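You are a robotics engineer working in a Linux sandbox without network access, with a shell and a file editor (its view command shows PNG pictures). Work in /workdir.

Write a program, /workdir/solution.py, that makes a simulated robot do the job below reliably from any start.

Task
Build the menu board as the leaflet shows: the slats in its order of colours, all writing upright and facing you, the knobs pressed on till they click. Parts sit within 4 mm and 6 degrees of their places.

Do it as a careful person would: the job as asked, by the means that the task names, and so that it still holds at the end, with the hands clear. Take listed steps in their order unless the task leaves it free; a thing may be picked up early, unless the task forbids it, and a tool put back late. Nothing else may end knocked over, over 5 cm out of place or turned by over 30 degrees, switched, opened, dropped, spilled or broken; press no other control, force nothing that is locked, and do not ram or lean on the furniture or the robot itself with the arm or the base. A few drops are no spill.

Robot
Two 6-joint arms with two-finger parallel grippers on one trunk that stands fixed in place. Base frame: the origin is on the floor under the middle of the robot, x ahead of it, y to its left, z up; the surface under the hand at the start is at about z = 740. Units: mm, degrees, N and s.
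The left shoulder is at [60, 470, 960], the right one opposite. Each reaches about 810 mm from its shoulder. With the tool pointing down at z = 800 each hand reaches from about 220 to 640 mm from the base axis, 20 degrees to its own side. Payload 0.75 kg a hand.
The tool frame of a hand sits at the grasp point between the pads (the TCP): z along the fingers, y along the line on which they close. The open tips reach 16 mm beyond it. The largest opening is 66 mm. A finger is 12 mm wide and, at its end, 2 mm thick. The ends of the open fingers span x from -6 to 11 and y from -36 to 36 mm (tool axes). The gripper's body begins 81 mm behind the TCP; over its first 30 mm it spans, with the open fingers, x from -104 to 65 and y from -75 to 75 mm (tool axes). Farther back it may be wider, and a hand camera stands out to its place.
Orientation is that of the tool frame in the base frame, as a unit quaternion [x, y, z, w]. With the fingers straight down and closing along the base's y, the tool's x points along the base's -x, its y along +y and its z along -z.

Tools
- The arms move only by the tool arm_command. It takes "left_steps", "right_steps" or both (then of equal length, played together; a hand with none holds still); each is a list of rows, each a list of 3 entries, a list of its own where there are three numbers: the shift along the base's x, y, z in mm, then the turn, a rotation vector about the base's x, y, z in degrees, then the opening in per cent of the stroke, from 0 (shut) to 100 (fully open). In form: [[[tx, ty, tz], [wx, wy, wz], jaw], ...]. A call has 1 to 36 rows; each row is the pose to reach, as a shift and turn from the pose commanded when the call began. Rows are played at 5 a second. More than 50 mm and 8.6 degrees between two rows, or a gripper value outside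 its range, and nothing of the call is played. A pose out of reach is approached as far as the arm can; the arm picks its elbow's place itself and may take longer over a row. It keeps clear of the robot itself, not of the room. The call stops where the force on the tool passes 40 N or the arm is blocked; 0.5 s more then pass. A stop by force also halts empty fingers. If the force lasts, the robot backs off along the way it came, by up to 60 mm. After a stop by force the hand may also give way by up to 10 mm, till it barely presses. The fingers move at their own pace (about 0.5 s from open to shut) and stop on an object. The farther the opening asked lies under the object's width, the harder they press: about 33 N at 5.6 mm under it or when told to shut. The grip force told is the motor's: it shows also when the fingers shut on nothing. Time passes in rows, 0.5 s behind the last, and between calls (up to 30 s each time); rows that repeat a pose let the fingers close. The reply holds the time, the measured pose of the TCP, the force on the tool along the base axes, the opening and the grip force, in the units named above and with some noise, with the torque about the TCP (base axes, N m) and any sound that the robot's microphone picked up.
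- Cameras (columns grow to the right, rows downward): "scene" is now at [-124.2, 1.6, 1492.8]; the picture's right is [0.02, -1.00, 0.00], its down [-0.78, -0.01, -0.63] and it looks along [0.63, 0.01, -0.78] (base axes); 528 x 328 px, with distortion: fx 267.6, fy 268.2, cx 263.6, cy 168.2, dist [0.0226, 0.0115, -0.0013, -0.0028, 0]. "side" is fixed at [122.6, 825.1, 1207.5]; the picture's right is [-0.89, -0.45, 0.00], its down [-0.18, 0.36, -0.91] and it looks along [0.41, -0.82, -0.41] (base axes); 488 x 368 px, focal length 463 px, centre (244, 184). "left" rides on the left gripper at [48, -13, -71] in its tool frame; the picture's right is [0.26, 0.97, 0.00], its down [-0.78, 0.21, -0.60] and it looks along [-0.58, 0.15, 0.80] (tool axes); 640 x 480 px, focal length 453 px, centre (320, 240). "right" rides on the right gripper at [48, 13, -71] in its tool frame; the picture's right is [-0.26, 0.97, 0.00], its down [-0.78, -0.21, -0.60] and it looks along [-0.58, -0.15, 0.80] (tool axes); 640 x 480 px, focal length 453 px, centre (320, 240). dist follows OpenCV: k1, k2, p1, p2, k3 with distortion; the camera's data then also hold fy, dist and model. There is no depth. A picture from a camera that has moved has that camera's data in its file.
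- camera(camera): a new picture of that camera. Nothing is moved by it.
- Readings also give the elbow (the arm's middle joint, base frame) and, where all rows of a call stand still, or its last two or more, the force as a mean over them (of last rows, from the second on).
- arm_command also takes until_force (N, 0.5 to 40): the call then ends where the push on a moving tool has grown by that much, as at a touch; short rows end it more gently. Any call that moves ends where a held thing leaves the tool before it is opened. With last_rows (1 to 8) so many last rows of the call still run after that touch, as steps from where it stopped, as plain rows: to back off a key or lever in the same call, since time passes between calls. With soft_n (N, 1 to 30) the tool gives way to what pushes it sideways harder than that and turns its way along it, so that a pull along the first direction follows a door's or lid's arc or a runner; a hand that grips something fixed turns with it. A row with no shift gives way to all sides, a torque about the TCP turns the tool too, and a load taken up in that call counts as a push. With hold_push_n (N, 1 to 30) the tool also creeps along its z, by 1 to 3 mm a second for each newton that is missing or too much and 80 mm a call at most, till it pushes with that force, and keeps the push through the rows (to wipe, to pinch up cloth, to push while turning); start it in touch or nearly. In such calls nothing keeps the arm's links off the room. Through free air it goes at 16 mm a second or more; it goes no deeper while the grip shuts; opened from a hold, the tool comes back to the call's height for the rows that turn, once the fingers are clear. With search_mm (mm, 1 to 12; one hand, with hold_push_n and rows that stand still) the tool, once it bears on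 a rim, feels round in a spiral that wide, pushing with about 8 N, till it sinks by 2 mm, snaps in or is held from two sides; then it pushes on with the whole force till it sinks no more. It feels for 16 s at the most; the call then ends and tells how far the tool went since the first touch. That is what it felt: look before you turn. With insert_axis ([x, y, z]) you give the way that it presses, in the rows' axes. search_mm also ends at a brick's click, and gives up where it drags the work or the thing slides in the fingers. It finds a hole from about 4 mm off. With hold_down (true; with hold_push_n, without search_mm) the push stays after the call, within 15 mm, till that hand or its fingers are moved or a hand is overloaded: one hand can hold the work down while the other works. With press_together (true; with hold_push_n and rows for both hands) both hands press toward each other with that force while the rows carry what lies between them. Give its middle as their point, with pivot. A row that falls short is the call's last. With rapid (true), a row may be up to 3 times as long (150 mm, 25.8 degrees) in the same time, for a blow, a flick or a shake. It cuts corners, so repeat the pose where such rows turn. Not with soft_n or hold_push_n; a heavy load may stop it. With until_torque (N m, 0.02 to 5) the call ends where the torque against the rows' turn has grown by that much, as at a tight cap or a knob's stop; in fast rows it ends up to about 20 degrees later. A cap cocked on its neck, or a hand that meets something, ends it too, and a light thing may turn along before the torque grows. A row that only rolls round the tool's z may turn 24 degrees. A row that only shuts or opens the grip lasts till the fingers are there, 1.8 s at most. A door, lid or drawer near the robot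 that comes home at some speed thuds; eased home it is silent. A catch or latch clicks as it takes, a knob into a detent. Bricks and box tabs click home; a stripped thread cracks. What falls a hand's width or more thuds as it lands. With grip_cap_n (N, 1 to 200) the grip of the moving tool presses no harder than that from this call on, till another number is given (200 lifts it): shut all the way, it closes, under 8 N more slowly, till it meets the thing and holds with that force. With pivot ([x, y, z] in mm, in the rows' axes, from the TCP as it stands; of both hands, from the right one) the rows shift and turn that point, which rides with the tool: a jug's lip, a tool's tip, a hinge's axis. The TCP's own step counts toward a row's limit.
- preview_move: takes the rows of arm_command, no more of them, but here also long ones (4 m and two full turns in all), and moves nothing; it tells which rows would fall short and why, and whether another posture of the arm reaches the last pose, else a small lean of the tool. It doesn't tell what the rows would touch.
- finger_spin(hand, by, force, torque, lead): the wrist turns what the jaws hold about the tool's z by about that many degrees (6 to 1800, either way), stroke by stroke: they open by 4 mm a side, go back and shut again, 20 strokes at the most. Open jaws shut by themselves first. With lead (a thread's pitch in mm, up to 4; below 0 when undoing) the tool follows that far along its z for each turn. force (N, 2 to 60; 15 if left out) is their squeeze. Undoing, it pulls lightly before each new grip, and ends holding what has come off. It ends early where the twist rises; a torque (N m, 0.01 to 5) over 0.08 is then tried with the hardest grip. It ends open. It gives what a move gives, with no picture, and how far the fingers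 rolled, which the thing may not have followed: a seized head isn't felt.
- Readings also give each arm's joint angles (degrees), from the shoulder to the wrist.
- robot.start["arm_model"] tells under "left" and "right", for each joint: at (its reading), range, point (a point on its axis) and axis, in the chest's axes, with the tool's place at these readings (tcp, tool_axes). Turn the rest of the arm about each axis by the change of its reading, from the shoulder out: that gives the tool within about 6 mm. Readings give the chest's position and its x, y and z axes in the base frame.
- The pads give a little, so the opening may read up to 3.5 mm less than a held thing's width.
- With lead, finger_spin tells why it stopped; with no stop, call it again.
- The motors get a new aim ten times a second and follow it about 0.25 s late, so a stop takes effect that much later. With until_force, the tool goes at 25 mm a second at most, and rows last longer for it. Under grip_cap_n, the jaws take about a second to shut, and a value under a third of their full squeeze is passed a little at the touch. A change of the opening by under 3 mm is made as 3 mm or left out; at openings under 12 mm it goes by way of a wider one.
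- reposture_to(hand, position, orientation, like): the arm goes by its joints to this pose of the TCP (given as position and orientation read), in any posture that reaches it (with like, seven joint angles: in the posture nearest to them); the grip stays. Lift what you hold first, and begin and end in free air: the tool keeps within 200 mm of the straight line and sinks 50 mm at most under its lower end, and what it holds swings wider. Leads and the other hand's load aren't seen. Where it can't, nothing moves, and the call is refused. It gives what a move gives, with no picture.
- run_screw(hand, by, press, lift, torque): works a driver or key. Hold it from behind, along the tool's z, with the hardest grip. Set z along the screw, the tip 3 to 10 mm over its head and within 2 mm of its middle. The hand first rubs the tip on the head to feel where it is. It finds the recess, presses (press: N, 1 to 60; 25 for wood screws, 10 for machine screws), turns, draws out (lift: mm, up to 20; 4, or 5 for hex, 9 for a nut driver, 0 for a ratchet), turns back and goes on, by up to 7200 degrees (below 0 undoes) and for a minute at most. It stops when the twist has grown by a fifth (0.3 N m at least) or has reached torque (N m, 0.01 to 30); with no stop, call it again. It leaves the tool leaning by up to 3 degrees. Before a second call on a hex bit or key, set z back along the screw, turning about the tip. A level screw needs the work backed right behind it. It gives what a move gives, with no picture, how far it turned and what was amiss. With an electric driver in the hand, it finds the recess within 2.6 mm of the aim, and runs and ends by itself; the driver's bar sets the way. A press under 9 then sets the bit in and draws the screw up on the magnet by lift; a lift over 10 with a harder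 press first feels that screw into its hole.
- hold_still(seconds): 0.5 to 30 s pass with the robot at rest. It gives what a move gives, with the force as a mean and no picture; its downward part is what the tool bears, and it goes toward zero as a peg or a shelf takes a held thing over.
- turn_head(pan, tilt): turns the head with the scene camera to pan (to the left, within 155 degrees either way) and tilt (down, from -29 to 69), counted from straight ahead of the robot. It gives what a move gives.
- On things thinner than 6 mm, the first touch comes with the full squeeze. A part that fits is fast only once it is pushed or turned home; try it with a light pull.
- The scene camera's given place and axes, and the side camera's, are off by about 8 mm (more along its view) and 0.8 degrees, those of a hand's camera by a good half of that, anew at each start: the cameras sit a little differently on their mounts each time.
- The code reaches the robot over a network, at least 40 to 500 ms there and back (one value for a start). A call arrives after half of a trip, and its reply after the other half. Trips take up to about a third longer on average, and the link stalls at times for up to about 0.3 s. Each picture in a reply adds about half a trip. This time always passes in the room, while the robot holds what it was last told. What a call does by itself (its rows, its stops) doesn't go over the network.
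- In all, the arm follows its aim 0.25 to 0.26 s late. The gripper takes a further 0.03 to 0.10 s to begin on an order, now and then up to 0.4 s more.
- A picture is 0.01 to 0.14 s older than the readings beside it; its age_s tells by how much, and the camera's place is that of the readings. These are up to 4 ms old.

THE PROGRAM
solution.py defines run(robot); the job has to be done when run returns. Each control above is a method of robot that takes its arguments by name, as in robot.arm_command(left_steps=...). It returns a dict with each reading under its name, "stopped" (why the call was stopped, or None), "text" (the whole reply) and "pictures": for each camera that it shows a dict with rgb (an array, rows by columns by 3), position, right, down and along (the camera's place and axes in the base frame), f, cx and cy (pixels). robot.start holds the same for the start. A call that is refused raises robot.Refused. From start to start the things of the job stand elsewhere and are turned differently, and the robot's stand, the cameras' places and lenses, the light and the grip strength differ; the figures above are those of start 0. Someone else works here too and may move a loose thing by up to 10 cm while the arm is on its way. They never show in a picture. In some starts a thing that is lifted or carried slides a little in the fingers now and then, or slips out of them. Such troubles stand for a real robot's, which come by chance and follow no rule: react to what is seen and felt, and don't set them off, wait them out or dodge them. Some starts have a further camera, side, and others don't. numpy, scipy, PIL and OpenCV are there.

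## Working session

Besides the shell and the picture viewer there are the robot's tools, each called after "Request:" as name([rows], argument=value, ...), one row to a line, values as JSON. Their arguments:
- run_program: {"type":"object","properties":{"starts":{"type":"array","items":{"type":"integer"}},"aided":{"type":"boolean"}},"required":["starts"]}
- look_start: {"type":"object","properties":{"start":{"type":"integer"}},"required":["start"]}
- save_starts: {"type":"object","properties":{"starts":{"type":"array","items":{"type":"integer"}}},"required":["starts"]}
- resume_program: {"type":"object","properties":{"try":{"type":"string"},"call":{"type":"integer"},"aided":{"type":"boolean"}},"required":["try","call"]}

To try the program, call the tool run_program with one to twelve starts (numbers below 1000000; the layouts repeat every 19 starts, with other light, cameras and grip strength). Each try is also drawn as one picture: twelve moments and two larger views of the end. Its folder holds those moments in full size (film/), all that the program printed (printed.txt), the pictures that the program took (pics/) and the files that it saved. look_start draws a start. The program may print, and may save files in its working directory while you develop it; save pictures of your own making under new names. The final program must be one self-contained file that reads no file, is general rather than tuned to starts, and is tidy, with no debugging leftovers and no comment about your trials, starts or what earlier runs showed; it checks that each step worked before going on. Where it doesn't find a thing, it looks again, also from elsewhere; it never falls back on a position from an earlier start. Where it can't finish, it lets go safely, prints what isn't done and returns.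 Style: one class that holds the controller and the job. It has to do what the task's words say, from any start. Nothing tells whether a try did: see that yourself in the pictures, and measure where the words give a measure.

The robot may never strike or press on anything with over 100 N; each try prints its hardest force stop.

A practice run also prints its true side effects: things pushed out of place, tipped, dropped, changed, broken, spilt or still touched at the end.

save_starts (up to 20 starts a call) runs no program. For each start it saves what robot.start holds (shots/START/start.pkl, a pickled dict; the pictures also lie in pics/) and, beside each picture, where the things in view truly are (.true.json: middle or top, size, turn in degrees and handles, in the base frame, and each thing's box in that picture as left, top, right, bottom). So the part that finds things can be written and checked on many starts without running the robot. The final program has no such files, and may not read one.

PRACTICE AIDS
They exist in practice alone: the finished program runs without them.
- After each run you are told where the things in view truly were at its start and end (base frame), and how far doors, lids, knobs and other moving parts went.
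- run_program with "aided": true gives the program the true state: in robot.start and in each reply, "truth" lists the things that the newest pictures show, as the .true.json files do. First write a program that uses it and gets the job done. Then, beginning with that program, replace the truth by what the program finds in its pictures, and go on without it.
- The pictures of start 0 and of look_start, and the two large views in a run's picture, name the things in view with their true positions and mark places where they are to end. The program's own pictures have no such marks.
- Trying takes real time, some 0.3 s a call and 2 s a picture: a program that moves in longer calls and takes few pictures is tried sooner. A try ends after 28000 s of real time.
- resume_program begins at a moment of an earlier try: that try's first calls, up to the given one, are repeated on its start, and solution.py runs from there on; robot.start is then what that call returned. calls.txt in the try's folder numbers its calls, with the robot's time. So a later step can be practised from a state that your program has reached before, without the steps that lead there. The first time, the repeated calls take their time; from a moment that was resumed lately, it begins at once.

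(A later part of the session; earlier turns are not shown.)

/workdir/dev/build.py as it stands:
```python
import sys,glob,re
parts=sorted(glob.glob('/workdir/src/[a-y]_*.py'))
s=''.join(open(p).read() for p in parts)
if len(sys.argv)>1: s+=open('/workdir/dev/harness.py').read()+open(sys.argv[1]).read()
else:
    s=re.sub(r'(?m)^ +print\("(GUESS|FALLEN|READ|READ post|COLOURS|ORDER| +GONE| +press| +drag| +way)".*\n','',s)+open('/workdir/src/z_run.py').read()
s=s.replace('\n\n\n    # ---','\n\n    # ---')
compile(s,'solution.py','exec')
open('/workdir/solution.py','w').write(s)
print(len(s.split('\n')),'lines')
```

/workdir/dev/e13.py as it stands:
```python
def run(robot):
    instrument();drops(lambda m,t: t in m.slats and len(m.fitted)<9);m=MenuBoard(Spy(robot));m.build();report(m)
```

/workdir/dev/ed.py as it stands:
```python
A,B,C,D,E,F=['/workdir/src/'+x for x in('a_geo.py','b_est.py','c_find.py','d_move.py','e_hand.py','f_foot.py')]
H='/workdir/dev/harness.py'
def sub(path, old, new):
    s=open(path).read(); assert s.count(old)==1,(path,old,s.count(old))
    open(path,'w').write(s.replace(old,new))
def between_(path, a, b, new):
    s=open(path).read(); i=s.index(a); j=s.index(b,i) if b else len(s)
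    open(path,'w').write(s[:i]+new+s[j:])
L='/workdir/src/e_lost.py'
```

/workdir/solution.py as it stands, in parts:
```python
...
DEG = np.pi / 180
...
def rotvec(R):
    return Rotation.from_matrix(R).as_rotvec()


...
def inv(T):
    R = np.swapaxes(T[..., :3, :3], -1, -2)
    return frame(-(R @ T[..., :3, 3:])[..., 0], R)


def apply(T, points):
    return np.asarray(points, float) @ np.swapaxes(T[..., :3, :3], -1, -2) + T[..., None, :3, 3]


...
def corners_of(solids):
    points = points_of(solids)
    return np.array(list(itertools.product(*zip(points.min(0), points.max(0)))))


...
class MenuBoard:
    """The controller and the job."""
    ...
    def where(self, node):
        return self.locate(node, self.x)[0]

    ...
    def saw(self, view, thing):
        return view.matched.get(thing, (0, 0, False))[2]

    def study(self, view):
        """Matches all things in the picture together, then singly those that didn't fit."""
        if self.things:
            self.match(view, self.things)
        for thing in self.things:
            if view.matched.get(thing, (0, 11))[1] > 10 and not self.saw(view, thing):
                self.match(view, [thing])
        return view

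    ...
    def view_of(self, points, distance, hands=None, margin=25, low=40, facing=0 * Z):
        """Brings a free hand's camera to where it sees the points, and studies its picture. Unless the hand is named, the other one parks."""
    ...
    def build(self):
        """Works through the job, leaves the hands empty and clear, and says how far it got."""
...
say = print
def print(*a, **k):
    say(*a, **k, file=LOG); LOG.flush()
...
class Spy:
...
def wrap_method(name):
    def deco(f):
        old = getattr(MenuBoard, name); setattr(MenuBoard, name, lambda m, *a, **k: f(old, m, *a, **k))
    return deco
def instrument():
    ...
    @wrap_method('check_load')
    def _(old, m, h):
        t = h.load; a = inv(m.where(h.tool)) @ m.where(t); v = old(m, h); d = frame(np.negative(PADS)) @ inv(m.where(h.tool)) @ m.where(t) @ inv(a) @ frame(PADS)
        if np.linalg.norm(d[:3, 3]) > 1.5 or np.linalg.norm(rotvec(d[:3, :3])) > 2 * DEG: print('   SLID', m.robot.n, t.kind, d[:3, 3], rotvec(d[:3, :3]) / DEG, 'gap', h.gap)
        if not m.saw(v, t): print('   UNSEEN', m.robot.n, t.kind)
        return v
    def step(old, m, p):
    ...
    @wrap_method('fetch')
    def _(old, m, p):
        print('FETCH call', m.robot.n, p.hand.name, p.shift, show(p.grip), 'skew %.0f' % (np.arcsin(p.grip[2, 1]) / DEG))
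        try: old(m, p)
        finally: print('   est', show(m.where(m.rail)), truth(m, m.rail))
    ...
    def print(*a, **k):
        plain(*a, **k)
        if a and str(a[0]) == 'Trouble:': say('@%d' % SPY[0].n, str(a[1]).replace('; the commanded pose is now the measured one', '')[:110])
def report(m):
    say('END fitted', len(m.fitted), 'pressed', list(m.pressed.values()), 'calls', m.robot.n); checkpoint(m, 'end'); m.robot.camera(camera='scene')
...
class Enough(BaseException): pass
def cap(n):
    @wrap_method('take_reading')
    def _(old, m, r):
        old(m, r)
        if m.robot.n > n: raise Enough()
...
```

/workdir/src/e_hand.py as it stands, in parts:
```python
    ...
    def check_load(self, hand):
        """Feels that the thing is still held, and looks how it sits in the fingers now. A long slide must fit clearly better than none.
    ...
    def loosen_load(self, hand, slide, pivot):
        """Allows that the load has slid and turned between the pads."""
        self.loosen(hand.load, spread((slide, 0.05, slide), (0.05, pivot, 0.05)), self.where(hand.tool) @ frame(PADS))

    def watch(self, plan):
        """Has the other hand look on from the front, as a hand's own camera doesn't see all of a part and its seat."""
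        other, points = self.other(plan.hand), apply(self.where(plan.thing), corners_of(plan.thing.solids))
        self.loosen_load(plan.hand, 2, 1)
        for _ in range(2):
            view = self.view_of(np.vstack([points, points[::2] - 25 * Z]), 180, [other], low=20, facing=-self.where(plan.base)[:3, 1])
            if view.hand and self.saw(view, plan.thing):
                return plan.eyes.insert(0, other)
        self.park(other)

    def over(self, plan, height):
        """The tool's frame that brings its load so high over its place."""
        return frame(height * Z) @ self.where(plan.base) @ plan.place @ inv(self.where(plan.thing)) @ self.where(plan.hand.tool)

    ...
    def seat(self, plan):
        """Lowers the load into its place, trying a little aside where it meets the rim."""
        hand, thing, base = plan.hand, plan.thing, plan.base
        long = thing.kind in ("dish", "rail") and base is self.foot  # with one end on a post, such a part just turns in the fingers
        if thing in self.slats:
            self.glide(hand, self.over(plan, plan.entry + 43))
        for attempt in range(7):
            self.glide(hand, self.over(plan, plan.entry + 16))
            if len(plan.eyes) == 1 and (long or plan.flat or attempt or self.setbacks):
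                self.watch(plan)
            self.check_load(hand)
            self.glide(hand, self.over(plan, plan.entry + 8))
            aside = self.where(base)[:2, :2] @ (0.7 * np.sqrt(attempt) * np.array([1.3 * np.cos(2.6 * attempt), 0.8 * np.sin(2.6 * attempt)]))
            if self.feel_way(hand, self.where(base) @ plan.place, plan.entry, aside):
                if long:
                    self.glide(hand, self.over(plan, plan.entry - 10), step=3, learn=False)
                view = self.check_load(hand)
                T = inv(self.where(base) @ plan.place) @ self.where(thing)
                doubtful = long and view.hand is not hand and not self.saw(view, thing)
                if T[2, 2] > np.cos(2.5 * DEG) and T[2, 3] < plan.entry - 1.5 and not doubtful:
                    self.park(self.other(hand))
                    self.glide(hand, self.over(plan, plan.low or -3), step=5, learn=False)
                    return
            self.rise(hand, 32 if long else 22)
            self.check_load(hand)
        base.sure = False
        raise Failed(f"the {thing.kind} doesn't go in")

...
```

```bash
cd /workdir; cat > /tmp/p.py <<'EOF'
exec(open('/workdir/dev/ed.py').read())
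between_(E, '    def watch(self, plan):', '    def over(self', '''    def watch(self, hand):
        """Checks the load with the other hand looking on from the front, as a hand's own camera doesn't see all of a part and its seat."""
        plan, other = hand.plan, self.other(hand)
        for attempt in range(3):
            if attempt or other not in plan.eyes:
                points = apply(self.where(plan.thing), corners_of(plan.thing.solids))
                self.loosen_load(hand, 2, 1)
                view = self.view_of(np.vstack([points, points[::2] - 25 * Z]), 200, [other], 35, 20, -0.4 * self.where(plan.base)[:3, 1])
                plan.eyes = [other, hand] if view.hand else [hand]
            if not self.refutes(self.check_load(hand), plan.thing):
                return

''')
sub(E, '''            if len(plan.eyes) == 1 and (long or plan.flat or attempt or self.setbacks):
                self.watch(plan)
            self.check_load(hand)
''', '''            if long or plan.flat or attempt or self.setbacks:
                self.watch(hand)
            else:
                self.check_load(hand)
''')
sub(E, 'doubtful = long and view.hand is not hand and not self.saw(view, thing)', 'doubtful = long and view.hand is not hand and self.refutes(view, thing)')
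sub(B, '''    def study(self, view):''', '''    def refutes(self, view, thing):
        """Whether the thing should show plainly in the view, and doesn't."""
        return view.matched.get(thing, (0, 0))[1] > 25 and not self.saw(view, thing)

    def study(self, view):''')
sub(H, """    def _(old, m, p):
        n = m.robot.n; a = inv(m.where(p.base)) @ m.where(p.thing); old(m, p);""", """    def _(old, m, h):
        p = h.plan; n = m.robot.n; a = inv(m.where(p.base)) @ m.where(p.thing); old(m, h);""")
sub(H, "        if not m.saw(v, t): print('   UNSEEN', m.robot.n, t.kind)\n", "        if not m.saw(v, t): print('   UNSEEN', m.robot.n, t.kind, v.hand.name, v.matched.get(t))\n        if len(h.plan.eyes) > 1: T = inv(m.where(h.plan.base) @ h.plan.place) @ m.where(t); print('      watched', m.robot.n, t.kind, v.matched.get(t), T[:3, 3] - h.plan.entry * Z, rotvec(T[:3, :3]) / DEG)\n")
open('/workdir/dev/e13.py','w').write('''def run(robot):
    instrument();m=MenuBoard(Spy(robot));cap(1020)
    count=[0]
    @wrap_method('attempt')
    def _(old,m,*a):
        ok=old(m,*a);count[0]+=not ok
        if count[0]>11: raise Enough()
        return ok
    try: m.build()
    except Enough: say('capped')
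    n=m.robot.n;m.robot.n=0
    say('calls',n);report(m)
''')
EOF
python3 /tmp/p.py; python3 dev/build.py dev/e13.py; python3 -m pyflakes solution.py 2>/dev/null | head; sed -n '/def check_load/,/def lay_flat/p' src/e_hand.py
```

```text
2285 lines
    def check_load(self, hand):
        """Feels that the thing is still held, and looks how it sits in the fingers now. A long slide must fit clearly better than none.
        Gives the view of the hand that looks on, if there is one, else the hand's own."""
        def good_after(slide, pivot):
            self.loosen_load(hand, slide, pivot)
            return self.study(view).matched.get(thing, (0,))[0]
        thing, views = hand.load, []
        for eye in hand.plan.eyes:
            view = self.picture(eye)
            views.append(view)
            if not self.grips(hand, hand.plan.width):
                raise Failed(f"the {thing.kind} has slipped out")
            unmoved = good_after(0.4, 0.7)
            for slide, pivot in ((3, 4), (13 if thing.kind == "post" else 7, 10)):
                if not self.saw(view, thing):
                    before = self.x.copy(), self.P.copy(), dict(view.matched)
                    if good_after(slide, pivot) < (1.3 if eye is hand else 1.05) * unmoved + 4 or not self.saw(view, thing):
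                        self.x, self.P, view.matched = before
        return views[0]

    def loosen_load(self, hand, slide, pivot):
        """Allows that the load has slid and turned between the pads."""
        self.loosen(hand.load, spread((slide, 0.05, slide), (0.05, pivot, 0.05)), self.where(hand.tool) @ frame(PADS))

    def watch(self, hand):
        """Checks the load with the other hand looking on from the front, as a hand's own camera doesn't see all of a part and its seat."""
        plan, other = hand.plan, self.other(hand)
        for attempt in range(3):
            if attempt or other not in plan.eyes:
                points = apply(self.where(plan.thing), corners_of(plan.thing.solids))
                self.loosen_load(hand, 2, 1)
                view = self.view_of(np.vstack([points, points[::2] - 25 * Z]), 200, [other], 35, 20, -0.4 * self.where(plan.base)[:3, 1])
                plan.eyes = [other, hand] if view.hand else [hand]
            if not self.refutes(self.check_load(hand), plan.thing):
                return

    def over(self, plan, height):
        """The tool's frame that brings its load so high over its place."""
        return frame(height * Z) @ self.where(plan.base) @ plan.place @ inv(self.where(plan.thing)) @ self.where(plan.hand.tool)

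    def feel_way(self, hand, goal, entry, aside):
        """Sinks the load in small steps, kept over its seat; tells whether it went past the rim."""
        thing, bottom = hand.load, frame(BOTTOM[hand.load.kind] * Z)
        rim = (goal @ bottom)[:3, 3] + (*aside, entry)
        ordered = (self.where(thing) @ bottom)[2, 3] - rim[2]
        for _ in range(16):
            T = self.where(thing) @ bottom
            error = T[:3, 3] - rim
            if error[2] < -3.5 or (ordered < -6 and error[2] < -2.2):
                return True
            if ordered < -7:
                break
            step = 0.6 if 1 < error[2] < 4.5 and np.hypot(*error[:2]) > 0.7 else 2.2
            yaw = 0.0 if thing.kind == "knob" else wrap(heading(goal) - heading(T))
            self.inch(hand, T[:3, 3], (*(-0.65 * error[:2]), -step), 0.6 * yaw)
            ordered = min(ordered, max(error[2], 0) + 2) - step if error[2] > 1.5 else ordered - step
        return False

    def seat(self, plan):
        """Lowers the load into its place, trying a little aside where it meets the rim."""
        hand, thing, base = plan.hand, plan.thing, plan.base
        long = thing.kind in ("dish", "rail") and base is self.foot  # with one end on a post, such a part just turns in the fingers
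        if thing in self.slats:
            self.glide(hand, self.over(plan, plan.entry + 43))
        for attempt in range(7):
            self.glide(hand, self.over(plan, plan.entry + 16))
            if long or plan.flat or attempt or self.setbacks:
                self.watch(hand)
            else:
                self.check_load(hand)
            self.glide(hand, self.over(plan, plan.entry + 8))
            aside = self.where(base)[:2, :2] @ (0.7 * np.sqrt(attempt) * np.array([1.3 * np.cos(2.6 * attempt), 0.8 * np.sin(2.6 * attempt)]))
            if self.feel_way(hand, self.where(base) @ plan.place, plan.entry, aside):
                if long:
                    self.glide(hand, self.over(plan, plan.entry - 10), step=3, learn=False)
                view = self.check_load(hand)
                T = inv(self.where(base) @ plan.place) @ self.where(thing)
                doubtful = long and view.hand is not hand and self.refutes(view, thing)
                if T[2, 2] > np.cos(2.5 * DEG) and T[2, 3] < plan.entry - 1.5 and not doubtful:
                    self.park(self.other(hand))
                    self.glide(hand, self.over(plan, plan.low or -3), step=5, learn=False)
                    return
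            self.rise(hand, 32 if long else 22)
            self.check_load(hand)
        base.sure = False
        raise Failed(f"the {thing.kind} doesn't go in")

    def lay_flat(self, thing):
```

Request:
run_program(starts=[73,76,77,78,79,81,82,83,84,85,86,87], aided=true)

```text
start 73: the program ran to its end; ended at 1387 s after 864 calls; force stops 0; side effects: none; picture: runs/051_start73/film.png
truly, at the start (base frame, mm): menu board foot middle [531.0, -3.0, 755.0], turned -83.0 degrees; grooved post middle [360.0, -293.0, 839.0], turned -93.0 degrees; grooved post middle [439.0, -298.0, 839.0], turned -93.0 degrees; grooved post middle [519.0, -302.0, 839.0], turned -93.0 degrees; dish slat middle [503.0, 286.0, 761.0], turned -99.0 degrees; dish slat middle [385.0, 305.0, 761.0], turned -99.0 degrees; dish slat middle [563.0, 277.0, 761.0], turned -99.0 degrees; dish slat middle [444.0, 296.0, 761.0], turned -99.0 degrees; price slat middle [447.0, -215.0, 761.0], turned -90.0 degrees; price slat middle [567.0, -215.0, 761.0], turned -90.0 degrees; price slat middle [387.0, -215.0, 761.0], turned -90.0 degrees; price slat middle [507.0, -215.0, 761.0], turned -90.0 degrees; top rail middle [377.0, 52.0, 753.0], turned 69.0 degrees; post knob middle [288.0, -306.0, 753.0], turned -98.0 degrees; post knob middle [470.0, -398.0, 753.0], turned 42.0 degrees; post knob middle [415.0, -122.0, 753.0], turned 57.0 degrees
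truly, at the end (base frame, mm): menu board foot middle [377.0, 14.0, 755.0], turned -90.0 degrees; grooved post middle [377.0, -31.0, 843.0], turned 90.0 degrees; grooved post middle [377.0, 138.0, 843.0], turned -90.0 degrees; grooved post middle [377.0, -110.0, 843.0], turned 90.0 degrees; dish slat middle [376.0, 53.0, 786.0], turned -90.0 degrees; dish slat middle [377.0, 53.0, 818.0], turned -90.0 degrees; dish slat middle [377.0, 53.0, 849.0], turned -90.0 degrees; dish slat middle [377.0, 53.0, 881.0], turned -90.0 degrees; price slat middle [377.0, -70.0, 786.0], turned -90.0 degrees; price slat middle [377.0, -71.0, 818.0], turned -90.0 degrees; price slat middle [377.0, -71.0, 849.0], turned -90.0 degrees; price slat middle [378.0, -71.0, 881.0], turned -90.0 degrees; top rail middle [378.0, 14.0, 912.0], turned -90.0 degrees; post knob middle [377.0, -110.0, 938.0], turned -92.0 degrees; post knob middle [377.0, 138.0, 938.0], turned 3.0 degrees; post knob middle [377.0, -31.0, 938.0], turned 60.0 degrees
calls 863
END fitted 15 pressed [True, True, True] calls 0

start 76: the program ran to its end; ended at 1376 s after 866 calls; force stops 0; side effects: none; picture: runs/051_start76/film.png
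truly, at the start (base frame, mm): menu board foot middle [556.0, -10.0, 755.0], turned -134.0 degrees; grooved post middle [346.0, -315.0, 839.0], turned -98.0 degrees; grooved post middle [425.0, -326.0, 839.0], turned -98.0 degrees; grooved post middle [505.0, -337.0, 839.0], turned -98.0 degrees; dish slat middle [458.0, 287.0, 761.0], turned -101.0 degrees; dish slat middle [340.0, 311.0, 761.0], turned -101.0 degrees; dish slat middle [517.0, 276.0, 761.0], turned -101.0 degrees; dish slat middle [399.0, 299.0, 761.0], turned -101.0 degrees; price slat middle [474.0, -229.0, 761.0], turned -95.0 degrees; price slat middle [593.0, -240.0, 761.0], turned -95.0 degrees; price slat middle [414.0, -224.0, 761.0], turned -95.0 degrees; price slat middle [534.0, -234.0, 761.0], turned -95.0 degrees; top rail middle [372.0, 30.0, 753.0], turned 95.0 degrees; post knob middle [658.0, -353.0, 753.0], turned -168.0 degrees; post knob middle [308.0, -64.0, 753.0], turned 155.0 degrees; post knob middle [309.0, -170.0, 753.0], turned -25.0 degrees
truly, at the end (base frame, mm): menu board foot middle [418.0, 6.0, 755.0], turned -90.0 degrees; grooved post middle [419.0, -39.0, 843.0], turned 90.0 degrees; grooved post middle [419.0, -117.0, 843.0], turned 90.0 degrees; grooved post middle [419.0, 130.0, 843.0], turned -90.0 degrees; dish slat middle [418.0, 45.0, 786.0], turned -90.0 degrees; dish slat middle [418.0, 46.0, 818.0], turned -90.0 degrees; dish slat middle [419.0, 46.0, 849.0], turned -90.0 degrees; dish slat middle [419.0, 46.0, 881.0], turned -90.0 degrees; price slat middle [418.0, -79.0, 786.0], turned -90.0 degrees; price slat middle [419.0, -78.0, 818.0], turned -90.0 degrees; price slat middle [419.0, -78.0, 849.0], turned -89.0 degrees; price slat middle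 [419.0, -78.0, 881.0], turned -89.0 degrees; top rail middle [418.0, 6.0, 912.0], turned -90.0 degrees; post knob middle [419.0, -117.0, 938.0], turned -177.0 degrees; post knob middle [419.0, -39.0, 938.0], turned 119.0 degrees; post knob middle [419.0, 130.0, 938.0], turned -13.0 degrees
calls 865
END fitted 15 pressed [True, True, True] calls 0

start 77: the program ran to its end; ended at 1306 s after 876 calls; force stops 0; side effects: none; picture: runs/051_start77/film.png
truly, at the start (base frame, mm): menu board foot middle [489.0, -10.0, 755.0], turned -96.0 degrees; grooved post middle [469.0, -324.0, 839.0], turned -97.0 degrees; grooved post middle [549.0, -334.0, 839.0], turned -97.0 degrees; grooved post middle [628.0, -344.0, 839.0], turned -97.0 degrees; dish slat middle [447.0, 352.0, 761.0], turned -93.0 degrees; dish slat middle [327.0, 357.0, 761.0], turned -93.0 degrees; dish slat middle [506.0, 349.0, 761.0], turned -93.0 degrees; dish slat middle [387.0, 355.0, 761.0], turned -93.0 degrees; price slat middle [410.0, -232.0, 761.0], turned -83.0 degrees; price slat middle [529.0, -217.0, 761.0], turned -83.0 degrees; price slat middle [350.0, -240.0, 761.0], turned -83.0 degrees; price slat middle [469.0, -225.0, 761.0], turned -83.0 degrees; top rail middle [249.0, 256.0, 753.0], turned -83.0 degrees; post knob middle [381.0, -38.0, 753.0], turned -160.0 degrees; post knob middle [393.0, 113.0, 753.0], turned 53.0 degrees; post knob middle [305.0, -406.0, 753.0], turned -129.0 degrees
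truly, at the end (base frame, mm): menu board foot middle [415.0, -21.0, 755.0], turned -90.0 degrees; grooved post middle [415.0, -66.0, 843.0], turned 90.0 degrees; grooved post middle [415.0, 103.0, 843.0], turned -90.0 degrees; grooved post middle [415.0, -145.0, 843.0], turned -90.0 degrees; dish slat middle [415.0, 18.0, 786.0], turned -90.0 degrees; dish slat middle [415.0, 18.0, 818.0], turned -90.0 degrees; dish slat middle [415.0, 18.0, 849.0], turned -90.0 degrees; dish slat middle [415.0, 18.0, 881.0], turned -90.0 degrees; price slat middle [415.0, -106.0, 786.0], turned -90.0 degrees; price slat middle [415.0, -105.0, 818.0], turned -90.0 degrees; price slat middle [415.0, -106.0, 849.0], turned -90.0 degrees; price slat middle [415.0, -105.0, 881.0], turned -90.0 degrees; top rail middle [415.0, -22.0, 912.0], turned -90.0 degrees; post knob middle [415.0, -66.0, 938.0], turned -156.0 degrees; post knob middle [415.0, 103.0, 938.0], turned 55.0 degrees; post knob middle [415.0, -146.0, 938.0], turned 12.0 degrees
@651 the left arm was stopped: it fell short
@666 the left arm was stopped: it fell short
calls 875
END fitted 15 pressed [True, True, True] calls 0

start 78: the program ran to its end; ended at 1659 s after 846 calls; force stops 0; side effects: none; picture: runs/051_start78/film.png
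truly, at the start (base frame, mm): menu board foot middle [567.0, -58.0, 755.0], turned 65.0 degrees; grooved post middle [452.0, -409.0, 839.0], turned -95.0 degrees; grooved post middle [531.0, -415.0, 839.0], turned -95.0 degrees; grooved post middle [611.0, -422.0, 839.0], turned -95.0 degrees; dish slat middle [489.0, 313.0, 761.0], turned -75.0 degrees; dish slat middle [374.0, 282.0, 761.0], turned -75.0 degrees; dish slat middle [547.0, 329.0, 761.0], turned -75.0 degrees; dish slat middle [432.0, 297.0, 761.0], turned -75.0 degrees; price slat middle [554.0, -287.0, 761.0], turned -103.0 degrees; price slat middle [672.0, -313.0, 761.0], turned -103.0 degrees; price slat middle [496.0, -274.0, 761.0], turned -103.0 degrees; price slat middle [613.0, -300.0, 761.0], turned -103.0 degrees; top rail middle [285.0, 106.0, 753.0], turned 92.0 degrees; post knob middle [370.0, -65.0, 753.0], turned 42.0 degrees; post knob middle [383.0, -145.0, 753.0], turned -6.0 degrees; post knob middle [433.0, -101.0, 753.0], turned -163.0 degrees
truly, at the end (base frame, mm): menu board foot middle [401.0, 7.0, 755.0], turned -90.0 degrees; grooved post middle [401.0, -39.0, 843.0], turned 90.0 degrees; grooved post middle [401.0, 130.0, 843.0], turned -90.0 degrees; grooved post middle [401.0, -118.0, 843.0], turned -91.0 degrees; dish slat middle [401.0, 46.0, 786.0], turned -90.0 degrees; dish slat middle [401.0, 45.0, 818.0], turned -90.0 degrees; dish slat middle [401.0, 46.0, 849.0], turned -90.0 degrees; dish slat middle [401.0, 46.0, 881.0], turned -90.0 degrees; price slat middle [400.0, -78.0, 786.0], turned -90.0 degrees; price slat middle [401.0, -78.0, 818.0], turned -90.0 degrees; price slat middle [401.0, -78.0, 849.0], turned -90.0 degrees; price slat middle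 [401.0, -78.0, 881.0], turned -90.0 degrees; top rail middle [402.0, 6.0, 912.0], turned -90.0 degrees; post knob middle [401.0, -118.0, 938.0], turned 48.0 degrees; post knob middle [401.0, -39.0, 938.0], turned 128.0 degrees; post knob middle [401.0, 130.0, 938.0], turned -157.0 degrees
calls 845
END fitted 15 pressed [True, True, True] calls 0

start 79: the program ran to its end; ended at 1633 s after 864 calls; force stops 0; side effects: none; picture: runs/051_start79/film.png
truly, at the start (base frame, mm): menu board foot middle [531.0, 21.0, 755.0], turned -67.0 degrees; grooved post middle [293.0, -332.0, 839.0], turned -89.0 degrees; grooved post middle [373.0, -330.0, 839.0], turned -89.0 degrees; grooved post middle [453.0, -328.0, 839.0], turned -89.0 degrees; dish slat middle [435.0, 326.0, 761.0], turned -53.0 degrees; dish slat middle [339.0, 253.0, 761.0], turned -53.0 degrees; dish slat middle [482.0, 362.0, 761.0], turned -53.0 degrees; dish slat middle [387.0, 290.0, 761.0], turned -53.0 degrees; price slat middle [357.0, -187.0, 761.0], turned -91.0 degrees; price slat middle [477.0, -189.0, 761.0], turned -91.0 degrees; price slat middle [297.0, -186.0, 761.0], turned -91.0 degrees; price slat middle [417.0, -188.0, 761.0], turned -91.0 degrees; top rail middle [353.0, 3.0, 753.0], turned 82.0 degrees; post knob middle [478.0, -438.0, 753.0], turned -141.0 degrees; post knob middle [599.0, -211.0, 753.0], turned -12.0 degrees; post knob middle [353.0, -424.0, 753.0], turned 130.0 degrees
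truly, at the end (base frame, mm): menu board foot middle [385.0, 15.0, 755.0], turned -90.0 degrees; grooved post middle [385.0, -110.0, 843.0], turned 90.0 degrees; grooved post middle [385.0, -31.0, 843.0], turned -90.0 degrees; grooved post middle [386.0, 138.0, 843.0], turned -89.0 degrees; dish slat middle [385.0, 53.0, 786.0], turned -90.0 degrees; dish slat middle [386.0, 54.0, 818.0], turned -90.0 degrees; dish slat middle [386.0, 54.0, 849.0], turned -90.0 degrees; dish slat middle [386.0, 54.0, 881.0], turned -90.0 degrees; price slat middle [386.0, -71.0, 786.0], turned -90.0 degrees; price slat middle [386.0, -70.0, 818.0], turned -90.0 degrees; price slat middle [386.0, -70.0, 849.0], turned -90.0 degrees; price slat middle [386.0, -70.0, 881.0], turned -90.0 degrees; top rail middle [386.0, 15.0, 912.0], turned -90.0 degrees; post knob middle [385.0, -31.0, 938.0], turned -138.0 degrees; post knob middle [385.0, -110.0, 938.0], turned -11.0 degrees; post knob middle [386.0, 139.0, 938.0], turned 91.0 degrees
@115 the foot isn't where it should be
calls 863
END fitted 15 pressed [True, True, True] calls 0

start 81: the program ran to its end; ended at 1465 s after 915 calls; force stops 0; side effects: none; picture: runs/051_start81/film.png
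truly, at the start (base frame, mm): menu board foot middle [464.0, 28.0, 755.0], turned 65.0 degrees; grooved post middle [416.0, -303.0, 839.0], turned -95.0 degrees; grooved post middle [495.0, -310.0, 839.0], turned -95.0 degrees; grooved post middle [575.0, -317.0, 839.0], turned -95.0 degrees; dish slat middle [405.0, 341.0, 761.0], turned -97.0 degrees; dish slat middle [286.0, 355.0, 761.0], turned -97.0 degrees; dish slat middle [465.0, 334.0, 761.0], turned -97.0 degrees; dish slat middle [346.0, 348.0, 761.0], turned -97.0 degrees; price slat middle [347.0, -215.0, 761.0], turned -90.0 degrees; price slat middle [467.0, -215.0, 761.0], turned -90.0 degrees; price slat middle [287.0, -215.0, 761.0], turned -90.0 degrees; price slat middle [407.0, -215.0, 761.0], turned -90.0 degrees; top rail middle [308.0, -25.0, 753.0], turned -97.0 degrees; post knob middle [217.0, -47.0, 753.0], turned -7.0 degrees; post knob middle [230.0, -334.0, 753.0], turned -104.0 degrees; post knob middle [241.0, -155.0, 753.0], turned 72.0 degrees
truly, at the end (base frame, mm): menu board foot middle [402.0, -6.0, 755.0], turned -90.0 degrees; grooved post middle [403.0, -51.0, 843.0], turned 90.0 degrees; grooved post middle [403.0, -130.0, 843.0], turned -90.0 degrees; grooved post middle [402.0, 118.0, 843.0], turned -89.0 degrees; dish slat middle [402.0, 33.0, 786.0], turned -90.0 degrees; dish slat middle [403.0, 34.0, 818.0], turned -90.0 degrees; dish slat middle [403.0, 34.0, 849.0], turned -90.0 degrees; dish slat middle [402.0, 34.0, 881.0], turned -90.0 degrees; price slat middle [403.0, -91.0, 786.0], turned -90.0 degrees; price slat middle [402.0, -90.0, 818.0], turned -90.0 degrees; price slat middle [402.0, -90.0, 849.0], turned -90.0 degrees; price slat middle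 [403.0, -90.0, 881.0], turned -90.0 degrees; top rail middle [403.0, -5.0, 912.0], turned -90.0 degrees; post knob middle [402.0, 118.0, 938.0], turned 44.0 degrees; post knob middle [403.0, -130.0, 938.0], turned 36.0 degrees; post knob middle [403.0, -51.0, 938.0], turned 167.0 degrees
@96 the foot isn't where it should be
calls 914
END fitted 15 pressed [True, True, True] calls 0

start 82: the program ran to its end; ended at 1250 s after 845 calls; force stops 0; side effects: none; picture: runs/051_start82/film.png
truly, at the start (base frame, mm): menu board foot middle [494.0, -25.0, 755.0], turned -111.0 degrees; grooved post middle [390.0, -386.0, 839.0], turned -79.0 degrees; grooved post middle [469.0, -371.0, 839.0], turned -79.0 degrees; grooved post middle [548.0, -356.0, 839.0], turned -79.0 degrees; dish slat middle [491.0, 314.0, 761.0], turned -70.0 degrees; dish slat middle [378.0, 273.0, 761.0], turned -70.0 degrees; dish slat middle [548.0, 334.0, 761.0], turned -70.0 degrees; dish slat middle [435.0, 294.0, 761.0], turned -70.0 degrees; price slat middle [449.0, -240.0, 761.0], turned -96.0 degrees; price slat middle [569.0, -253.0, 761.0], turned -96.0 degrees; price slat middle [390.0, -234.0, 761.0], turned -96.0 degrees; price slat middle [509.0, -247.0, 761.0], turned -96.0 degrees; top rail middle [296.0, 46.0, 753.0], turned -94.0 degrees; post knob middle [358.0, 64.0, 753.0], turned 108.0 degrees; post knob middle [302.0, -346.0, 753.0], turned -172.0 degrees; post knob middle [261.0, -364.0, 753.0], turned -101.0 degrees
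truly, at the end (base frame, mm): menu board foot middle [383.0, -27.0, 755.0], turned -90.0 degrees; grooved post middle [382.0, -151.0, 843.0], turned -91.0 degrees; grooved post middle [383.0, -72.0, 843.0], turned -90.0 degrees; grooved post middle [384.0, 97.0, 843.0], turned 90.0 degrees; dish slat middle [383.0, 12.0, 786.0], turned -90.0 degrees; dish slat middle [384.0, 12.0, 818.0], turned -91.0 degrees; dish slat middle [384.0, 12.0, 849.0], turned -90.0 degrees; dish slat middle [384.0, 12.0, 881.0], turned -90.0 degrees; price slat middle [382.0, -111.0, 786.0], turned -90.0 degrees; price slat middle [383.0, -113.0, 818.0], turned -90.0 degrees; price slat middle [382.0, -112.0, 849.0], turned -91.0 degrees; price slat middle [383.0, -112.0, 881.0], turned -90.0 degrees; top rail middle [383.0, -28.0, 912.0], turned -90.0 degrees; post knob middle [384.0, 97.0, 938.0], turned 119.0 degrees; post knob middle [383.0, -72.0, 938.0], turned -32.0 degrees; post knob middle [382.0, -151.0, 938.0], turned -99.0 degrees
calls 844
END fitted 15 pressed [True, True, True] calls 0

start 83: the program ran to its end; ended at 1347 s after 812 calls; force stops 0; side effects: none; picture: runs/051_start83/film.png
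truly, at the start (base frame, mm): menu board foot middle [547.0, 38.0, 755.0], turned 65.0 degrees; grooved post middle [444.0, -302.0, 839.0], turned -89.0 degrees; grooved post middle [524.0, -301.0, 839.0], turned -89.0 degrees; grooved post middle [604.0, -300.0, 839.0], turned -89.0 degrees; dish slat middle [494.0, 315.0, 761.0], turned -84.0 degrees; dish slat middle [375.0, 304.0, 761.0], turned -84.0 degrees; dish slat middle [554.0, 321.0, 761.0], turned -84.0 degrees; dish slat middle [435.0, 310.0, 761.0], turned -84.0 degrees; price slat middle [466.0, -188.0, 761.0], turned -99.0 degrees; price slat middle [585.0, -207.0, 761.0], turned -99.0 degrees; price slat middle [407.0, -179.0, 761.0], turned -99.0 degrees; price slat middle [525.0, -198.0, 761.0], turned -99.0 degrees; top rail middle [296.0, 161.0, 753.0], turned -92.0 degrees; post knob middle [443.0, -419.0, 753.0], turned 178.0 degrees; post knob middle [360.0, -339.0, 753.0], turned 23.0 degrees; post knob middle [341.0, -404.0, 753.0], turned -64.0 degrees
truly, at the end (base frame, mm): menu board foot middle [409.0, 44.0, 755.0], turned -92.0 degrees; grooved post middle [408.0, -1.0, 843.0], turned -92.0 degrees; grooved post middle [413.0, 168.0, 843.0], turned -91.0 degrees; grooved post middle [406.0, -80.0, 843.0], turned -92.0 degrees; dish slat middle [410.0, 83.0, 786.0], turned -92.0 degrees; dish slat middle [410.0, 83.0, 818.0], turned -91.0 degrees; dish slat middle [411.0, 83.0, 849.0], turned -91.0 degrees; dish slat middle [410.0, 83.0, 881.0], turned -91.0 degrees; price slat middle [406.0, -40.0, 786.0], turned -92.0 degrees; price slat middle [407.0, -40.0, 818.0], turned -92.0 degrees; price slat middle [407.0, -40.0, 849.0], turned -92.0 degrees; price slat middle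 [407.0, -40.0, 881.0], turned -92.0 degrees; top rail middle [410.0, 43.0, 912.0], turned -91.0 degrees; post knob middle [413.0, 168.0, 938.0], turned 134.0 degrees; post knob middle [406.0, -79.0, 938.0], turned 31.0 degrees; post knob middle [408.0, -1.0, 938.0], turned 74.0 degrees
calls 811
END fitted 15 pressed [True, True, True] calls 0

start 84: the program ran to its end; ended at 1395 s after 892 calls; force stops 0; side effects: none; picture: runs/051_start84/film.png
truly, at the start (base frame, mm): menu board foot middle [480.0, -44.0, 755.0], turned -70.0 degrees; grooved post middle [495.0, -397.0, 839.0], turned -79.0 degrees; grooved post middle [574.0, -382.0, 839.0], turned -79.0 degrees; grooved post middle [652.0, -367.0, 839.0], turned -79.0 degrees; dish slat middle [611.0, 309.0, 761.0], turned -66.0 degrees; dish slat middle [501.0, 260.0, 761.0], turned -66.0 degrees; dish slat middle [666.0, 333.0, 761.0], turned -66.0 degrees; dish slat middle [556.0, 284.0, 761.0], turned -66.0 degrees; price slat middle [431.0, -255.0, 761.0], turned -89.0 degrees; price slat middle [551.0, -254.0, 761.0], turned -89.0 degrees; price slat middle [371.0, -256.0, 761.0], turned -89.0 degrees; price slat middle [491.0, -254.0, 761.0], turned -89.0 degrees; top rail middle [336.0, -18.0, 753.0], turned 88.0 degrees; post knob middle [345.0, -346.0, 753.0], turned -127.0 degrees; post knob middle [367.0, -392.0, 753.0], turned -92.0 degrees; post knob middle [403.0, -488.0, 753.0], turned -1.0 degrees
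truly, at the end (base frame, mm): menu board foot middle [403.0, 12.0, 755.0], turned -91.0 degrees; grooved post middle [404.0, 136.0, 843.0], turned -90.0 degrees; grooved post middle [402.0, -33.0, 843.0], turned 89.0 degrees; grooved post middle [401.0, -113.0, 843.0], turned -90.0 degrees; dish slat middle [404.0, 51.0, 786.0], turned -91.0 degrees; dish slat middle [404.0, 51.0, 818.0], turned -91.0 degrees; dish slat middle [404.0, 52.0, 849.0], turned -91.0 degrees; dish slat middle [404.0, 52.0, 881.0], turned -91.0 degrees; price slat middle [402.0, -74.0, 786.0], turned -91.0 degrees; price slat middle [402.0, -73.0, 818.0], turned -92.0 degrees; price slat middle [402.0, -73.0, 849.0], turned -92.0 degrees; price slat middle [402.0, -74.0, 881.0], turned -91.0 degrees; top rail middle [402.0, 11.0, 912.0], turned -91.0 degrees; post knob middle [404.0, 136.0, 938.0], turned -168.0 degrees; post knob middle [401.0, -114.0, 938.0], turned -89.0 degrees; post knob middle [402.0, -33.0, 938.0], turned 3.0 degrees
calls 891
END fitted 15 pressed [True, True, True] calls 0

start 85: the program ran to its end; ended at 1319 s after 803 calls; force stops 0; side effects: none; picture: runs/051_start85/film.png
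truly, at the start (base frame, mm): menu board foot middle [491.0, -12.0, 755.0], turned 48.0 degrees; grooved post middle [283.0, -385.0, 839.0], turned -86.0 degrees; grooved post middle [363.0, -379.0, 839.0], turned -86.0 degrees; grooved post middle [443.0, -374.0, 839.0], turned -86.0 degrees; dish slat middle [432.0, 247.0, 761.0], turned -80.0 degrees; dish slat middle [314.0, 226.0, 761.0], turned -80.0 degrees; dish slat middle [491.0, 258.0, 761.0], turned -80.0 degrees; dish slat middle [373.0, 236.0, 761.0], turned -80.0 degrees; price slat middle [359.0, -251.0, 761.0], turned -79.0 degrees; price slat middle [477.0, -228.0, 761.0], turned -79.0 degrees; price slat middle [300.0, -263.0, 761.0], turned -79.0 degrees; price slat middle [418.0, -240.0, 761.0], turned -79.0 degrees; top rail middle [317.0, -40.0, 753.0], turned -90.0 degrees; post knob middle [255.0, -68.0, 753.0], turned 125.0 degrees; post knob middle [607.0, -304.0, 753.0], turned -96.0 degrees; post knob middle [420.0, -466.0, 753.0], turned -2.0 degrees
truly, at the end (base frame, mm): menu board foot middle [378.0, -18.0, 755.0], turned -89.0 degrees; grooved post middle [380.0, -142.0, 843.0], turned -90.0 degrees; grooved post middle [377.0, 106.0, 843.0], turned 91.0 degrees; grooved post middle [379.0, -63.0, 843.0], turned -89.0 degrees; dish slat middle [378.0, 21.0, 786.0], turned -89.0 degrees; dish slat middle [378.0, 21.0, 818.0], turned -89.0 degrees; dish slat middle [378.0, 21.0, 849.0], turned -89.0 degrees; dish slat middle [378.0, 22.0, 881.0], turned -89.0 degrees; price slat middle [379.0, -103.0, 786.0], turned -89.0 degrees; price slat middle [379.0, -103.0, 818.0], turned -89.0 degrees; price slat middle [379.0, -103.0, 849.0], turned -89.0 degrees; price slat middle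 [379.0, -103.0, 881.0], turned -89.0 degrees; top rail middle [379.0, -18.0, 912.0], turned -89.0 degrees; post knob middle [380.0, -142.0, 938.0], turned 128.0 degrees; post knob middle [379.0, -63.0, 938.0], turned -93.0 degrees; post knob middle [377.0, 106.0, 938.0], turned -46.0 degrees
calls 802
END fitted 15 pressed [True, True, True] calls 0

start 86: the program ran to its end; ended at 1799 s after 918 calls; force stops 0; side effects: none; picture: runs/051_start86/film.png
truly, at the start (base frame, mm): menu board foot middle [540.0, -105.0, 755.0], turned -180.0 degrees; grooved post middle [405.0, -319.0, 839.0], turned -92.0 degrees; grooved post middle [485.0, -323.0, 839.0], turned -92.0 degrees; grooved post middle [565.0, -326.0, 839.0], turned -92.0 degrees; dish slat middle [597.0, 310.0, 761.0], turned -99.0 degrees; dish slat middle [478.0, 329.0, 761.0], turned -99.0 degrees; dish slat middle [656.0, 300.0, 761.0], turned -99.0 degrees; dish slat middle [538.0, 319.0, 761.0], turned -99.0 degrees; price slat middle [464.0, -210.0, 761.0], turned -91.0 degrees; price slat middle [584.0, -211.0, 761.0], turned -91.0 degrees; price slat middle [404.0, -209.0, 761.0], turned -91.0 degrees; price slat middle [524.0, -210.0, 761.0], turned -91.0 degrees; top rail middle [528.0, 134.0, 753.0], turned 159.0 degrees; post knob middle [639.0, -233.0, 753.0], turned 158.0 degrees; post knob middle [310.0, -369.0, 753.0], turned 33.0 degrees; post knob middle [312.0, -196.0, 753.0], turned 65.0 degrees
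truly, at the end (base frame, mm): menu board foot middle [398.0, 2.0, 755.0], turned -91.0 degrees; grooved post middle [397.0, -122.0, 843.0], turned -92.0 degrees; grooved post middle [400.0, 126.0, 843.0], turned -91.0 degrees; grooved post middle [398.0, -43.0, 843.0], turned -90.0 degrees; dish slat middle [399.0, 41.0, 786.0], turned -91.0 degrees; dish slat middle [399.0, 42.0, 818.0], turned -91.0 degrees; dish slat middle [399.0, 41.0, 849.0], turned -90.0 degrees; dish slat middle [399.0, 42.0, 881.0], turned -91.0 degrees; price slat middle [398.0, -83.0, 786.0], turned -90.0 degrees; price slat middle [398.0, -83.0, 818.0], turned -90.0 degrees; price slat middle [398.0, -83.0, 849.0], turned -90.0 degrees; price slat middle [398.0, -83.0, 881.0], turned -91.0 degrees; top rail middle [400.0, 2.0, 912.0], turned -91.0 degrees; post knob middle [397.0, -122.0, 938.0], turned 165.0 degrees; post knob middle [398.0, -43.0, 938.0], turned -49.0 degrees; post knob middle [400.0, 126.0, 938.0], turned -153.0 degrees
@797 the knob isn't where it should be
calls 917
END fitted 15 pressed [True, True, True] calls 0

start 87: the program ran to its end; ended at 1537 s after 836 calls; force stops 0; side effects: none; picture: runs/051_start87/film.png
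truly, at the start (base frame, mm): menu board foot middle [455.0, 41.0, 755.0], turned -83.0 degrees; grooved post middle [273.0, -311.0, 839.0], turned -118.0 degrees; grooved post middle [344.0, -348.0, 839.0], turned -118.0 degrees; grooved post middle [415.0, -385.0, 839.0], turned -118.0 degrees; dish slat middle [364.0, 296.0, 761.0], turned -94.0 degrees; dish slat middle [245.0, 305.0, 761.0], turned -94.0 degrees; dish slat middle [424.0, 292.0, 761.0], turned -94.0 degrees; dish slat middle [305.0, 300.0, 761.0], turned -94.0 degrees; price slat middle [423.0, -208.0, 761.0], turned -86.0 degrees; price slat middle [542.0, -199.0, 761.0], turned -86.0 degrees; price slat middle [363.0, -213.0, 761.0], turned -86.0 degrees; price slat middle [483.0, -204.0, 761.0], turned -86.0 degrees; top rail middle [296.0, 17.0, 753.0], turned 90.0 degrees; post knob middle [286.0, -225.0, 753.0], turned -89.0 degrees; post knob middle [221.0, -68.0, 753.0], turned 93.0 degrees; post knob middle [356.0, -77.0, 753.0], turned -38.0 degrees
truly, at the end (base frame, mm): menu board foot middle [437.0, 9.0, 755.0], turned -89.0 degrees; grooved post middle [440.0, -115.0, 843.0], turned 91.0 degrees; grooved post middle [439.0, -35.0, 843.0], turned 91.0 degrees; grooved post middle [435.0, 133.0, 843.0], turned -88.0 degrees; dish slat middle [437.0, 48.0, 786.0], turned -89.0 degrees; dish slat middle [437.0, 49.0, 818.0], turned -89.0 degrees; dish slat middle [437.0, 49.0, 849.0], turned -89.0 degrees; dish slat middle [437.0, 49.0, 881.0], turned -89.0 degrees; price slat middle [439.0, -76.0, 786.0], turned -89.0 degrees; price slat middle [439.0, -75.0, 818.0], turned -88.0 degrees; price slat middle [439.0, -75.0, 849.0], turned -89.0 degrees; price slat middle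 [439.0, -75.0, 881.0], turned -89.0 degrees; top rail middle [438.0, 9.0, 912.0], turned -89.0 degrees; post knob middle [439.0, -35.0, 938.0], turned 52.0 degrees; post knob middle [435.0, 133.0, 938.0], turned 145.0 degrees; post knob middle [440.0, -115.0, 938.0], turned -32.0 degrees
calls 835
END fitted 15 pressed [True, True, True] calls 0
```

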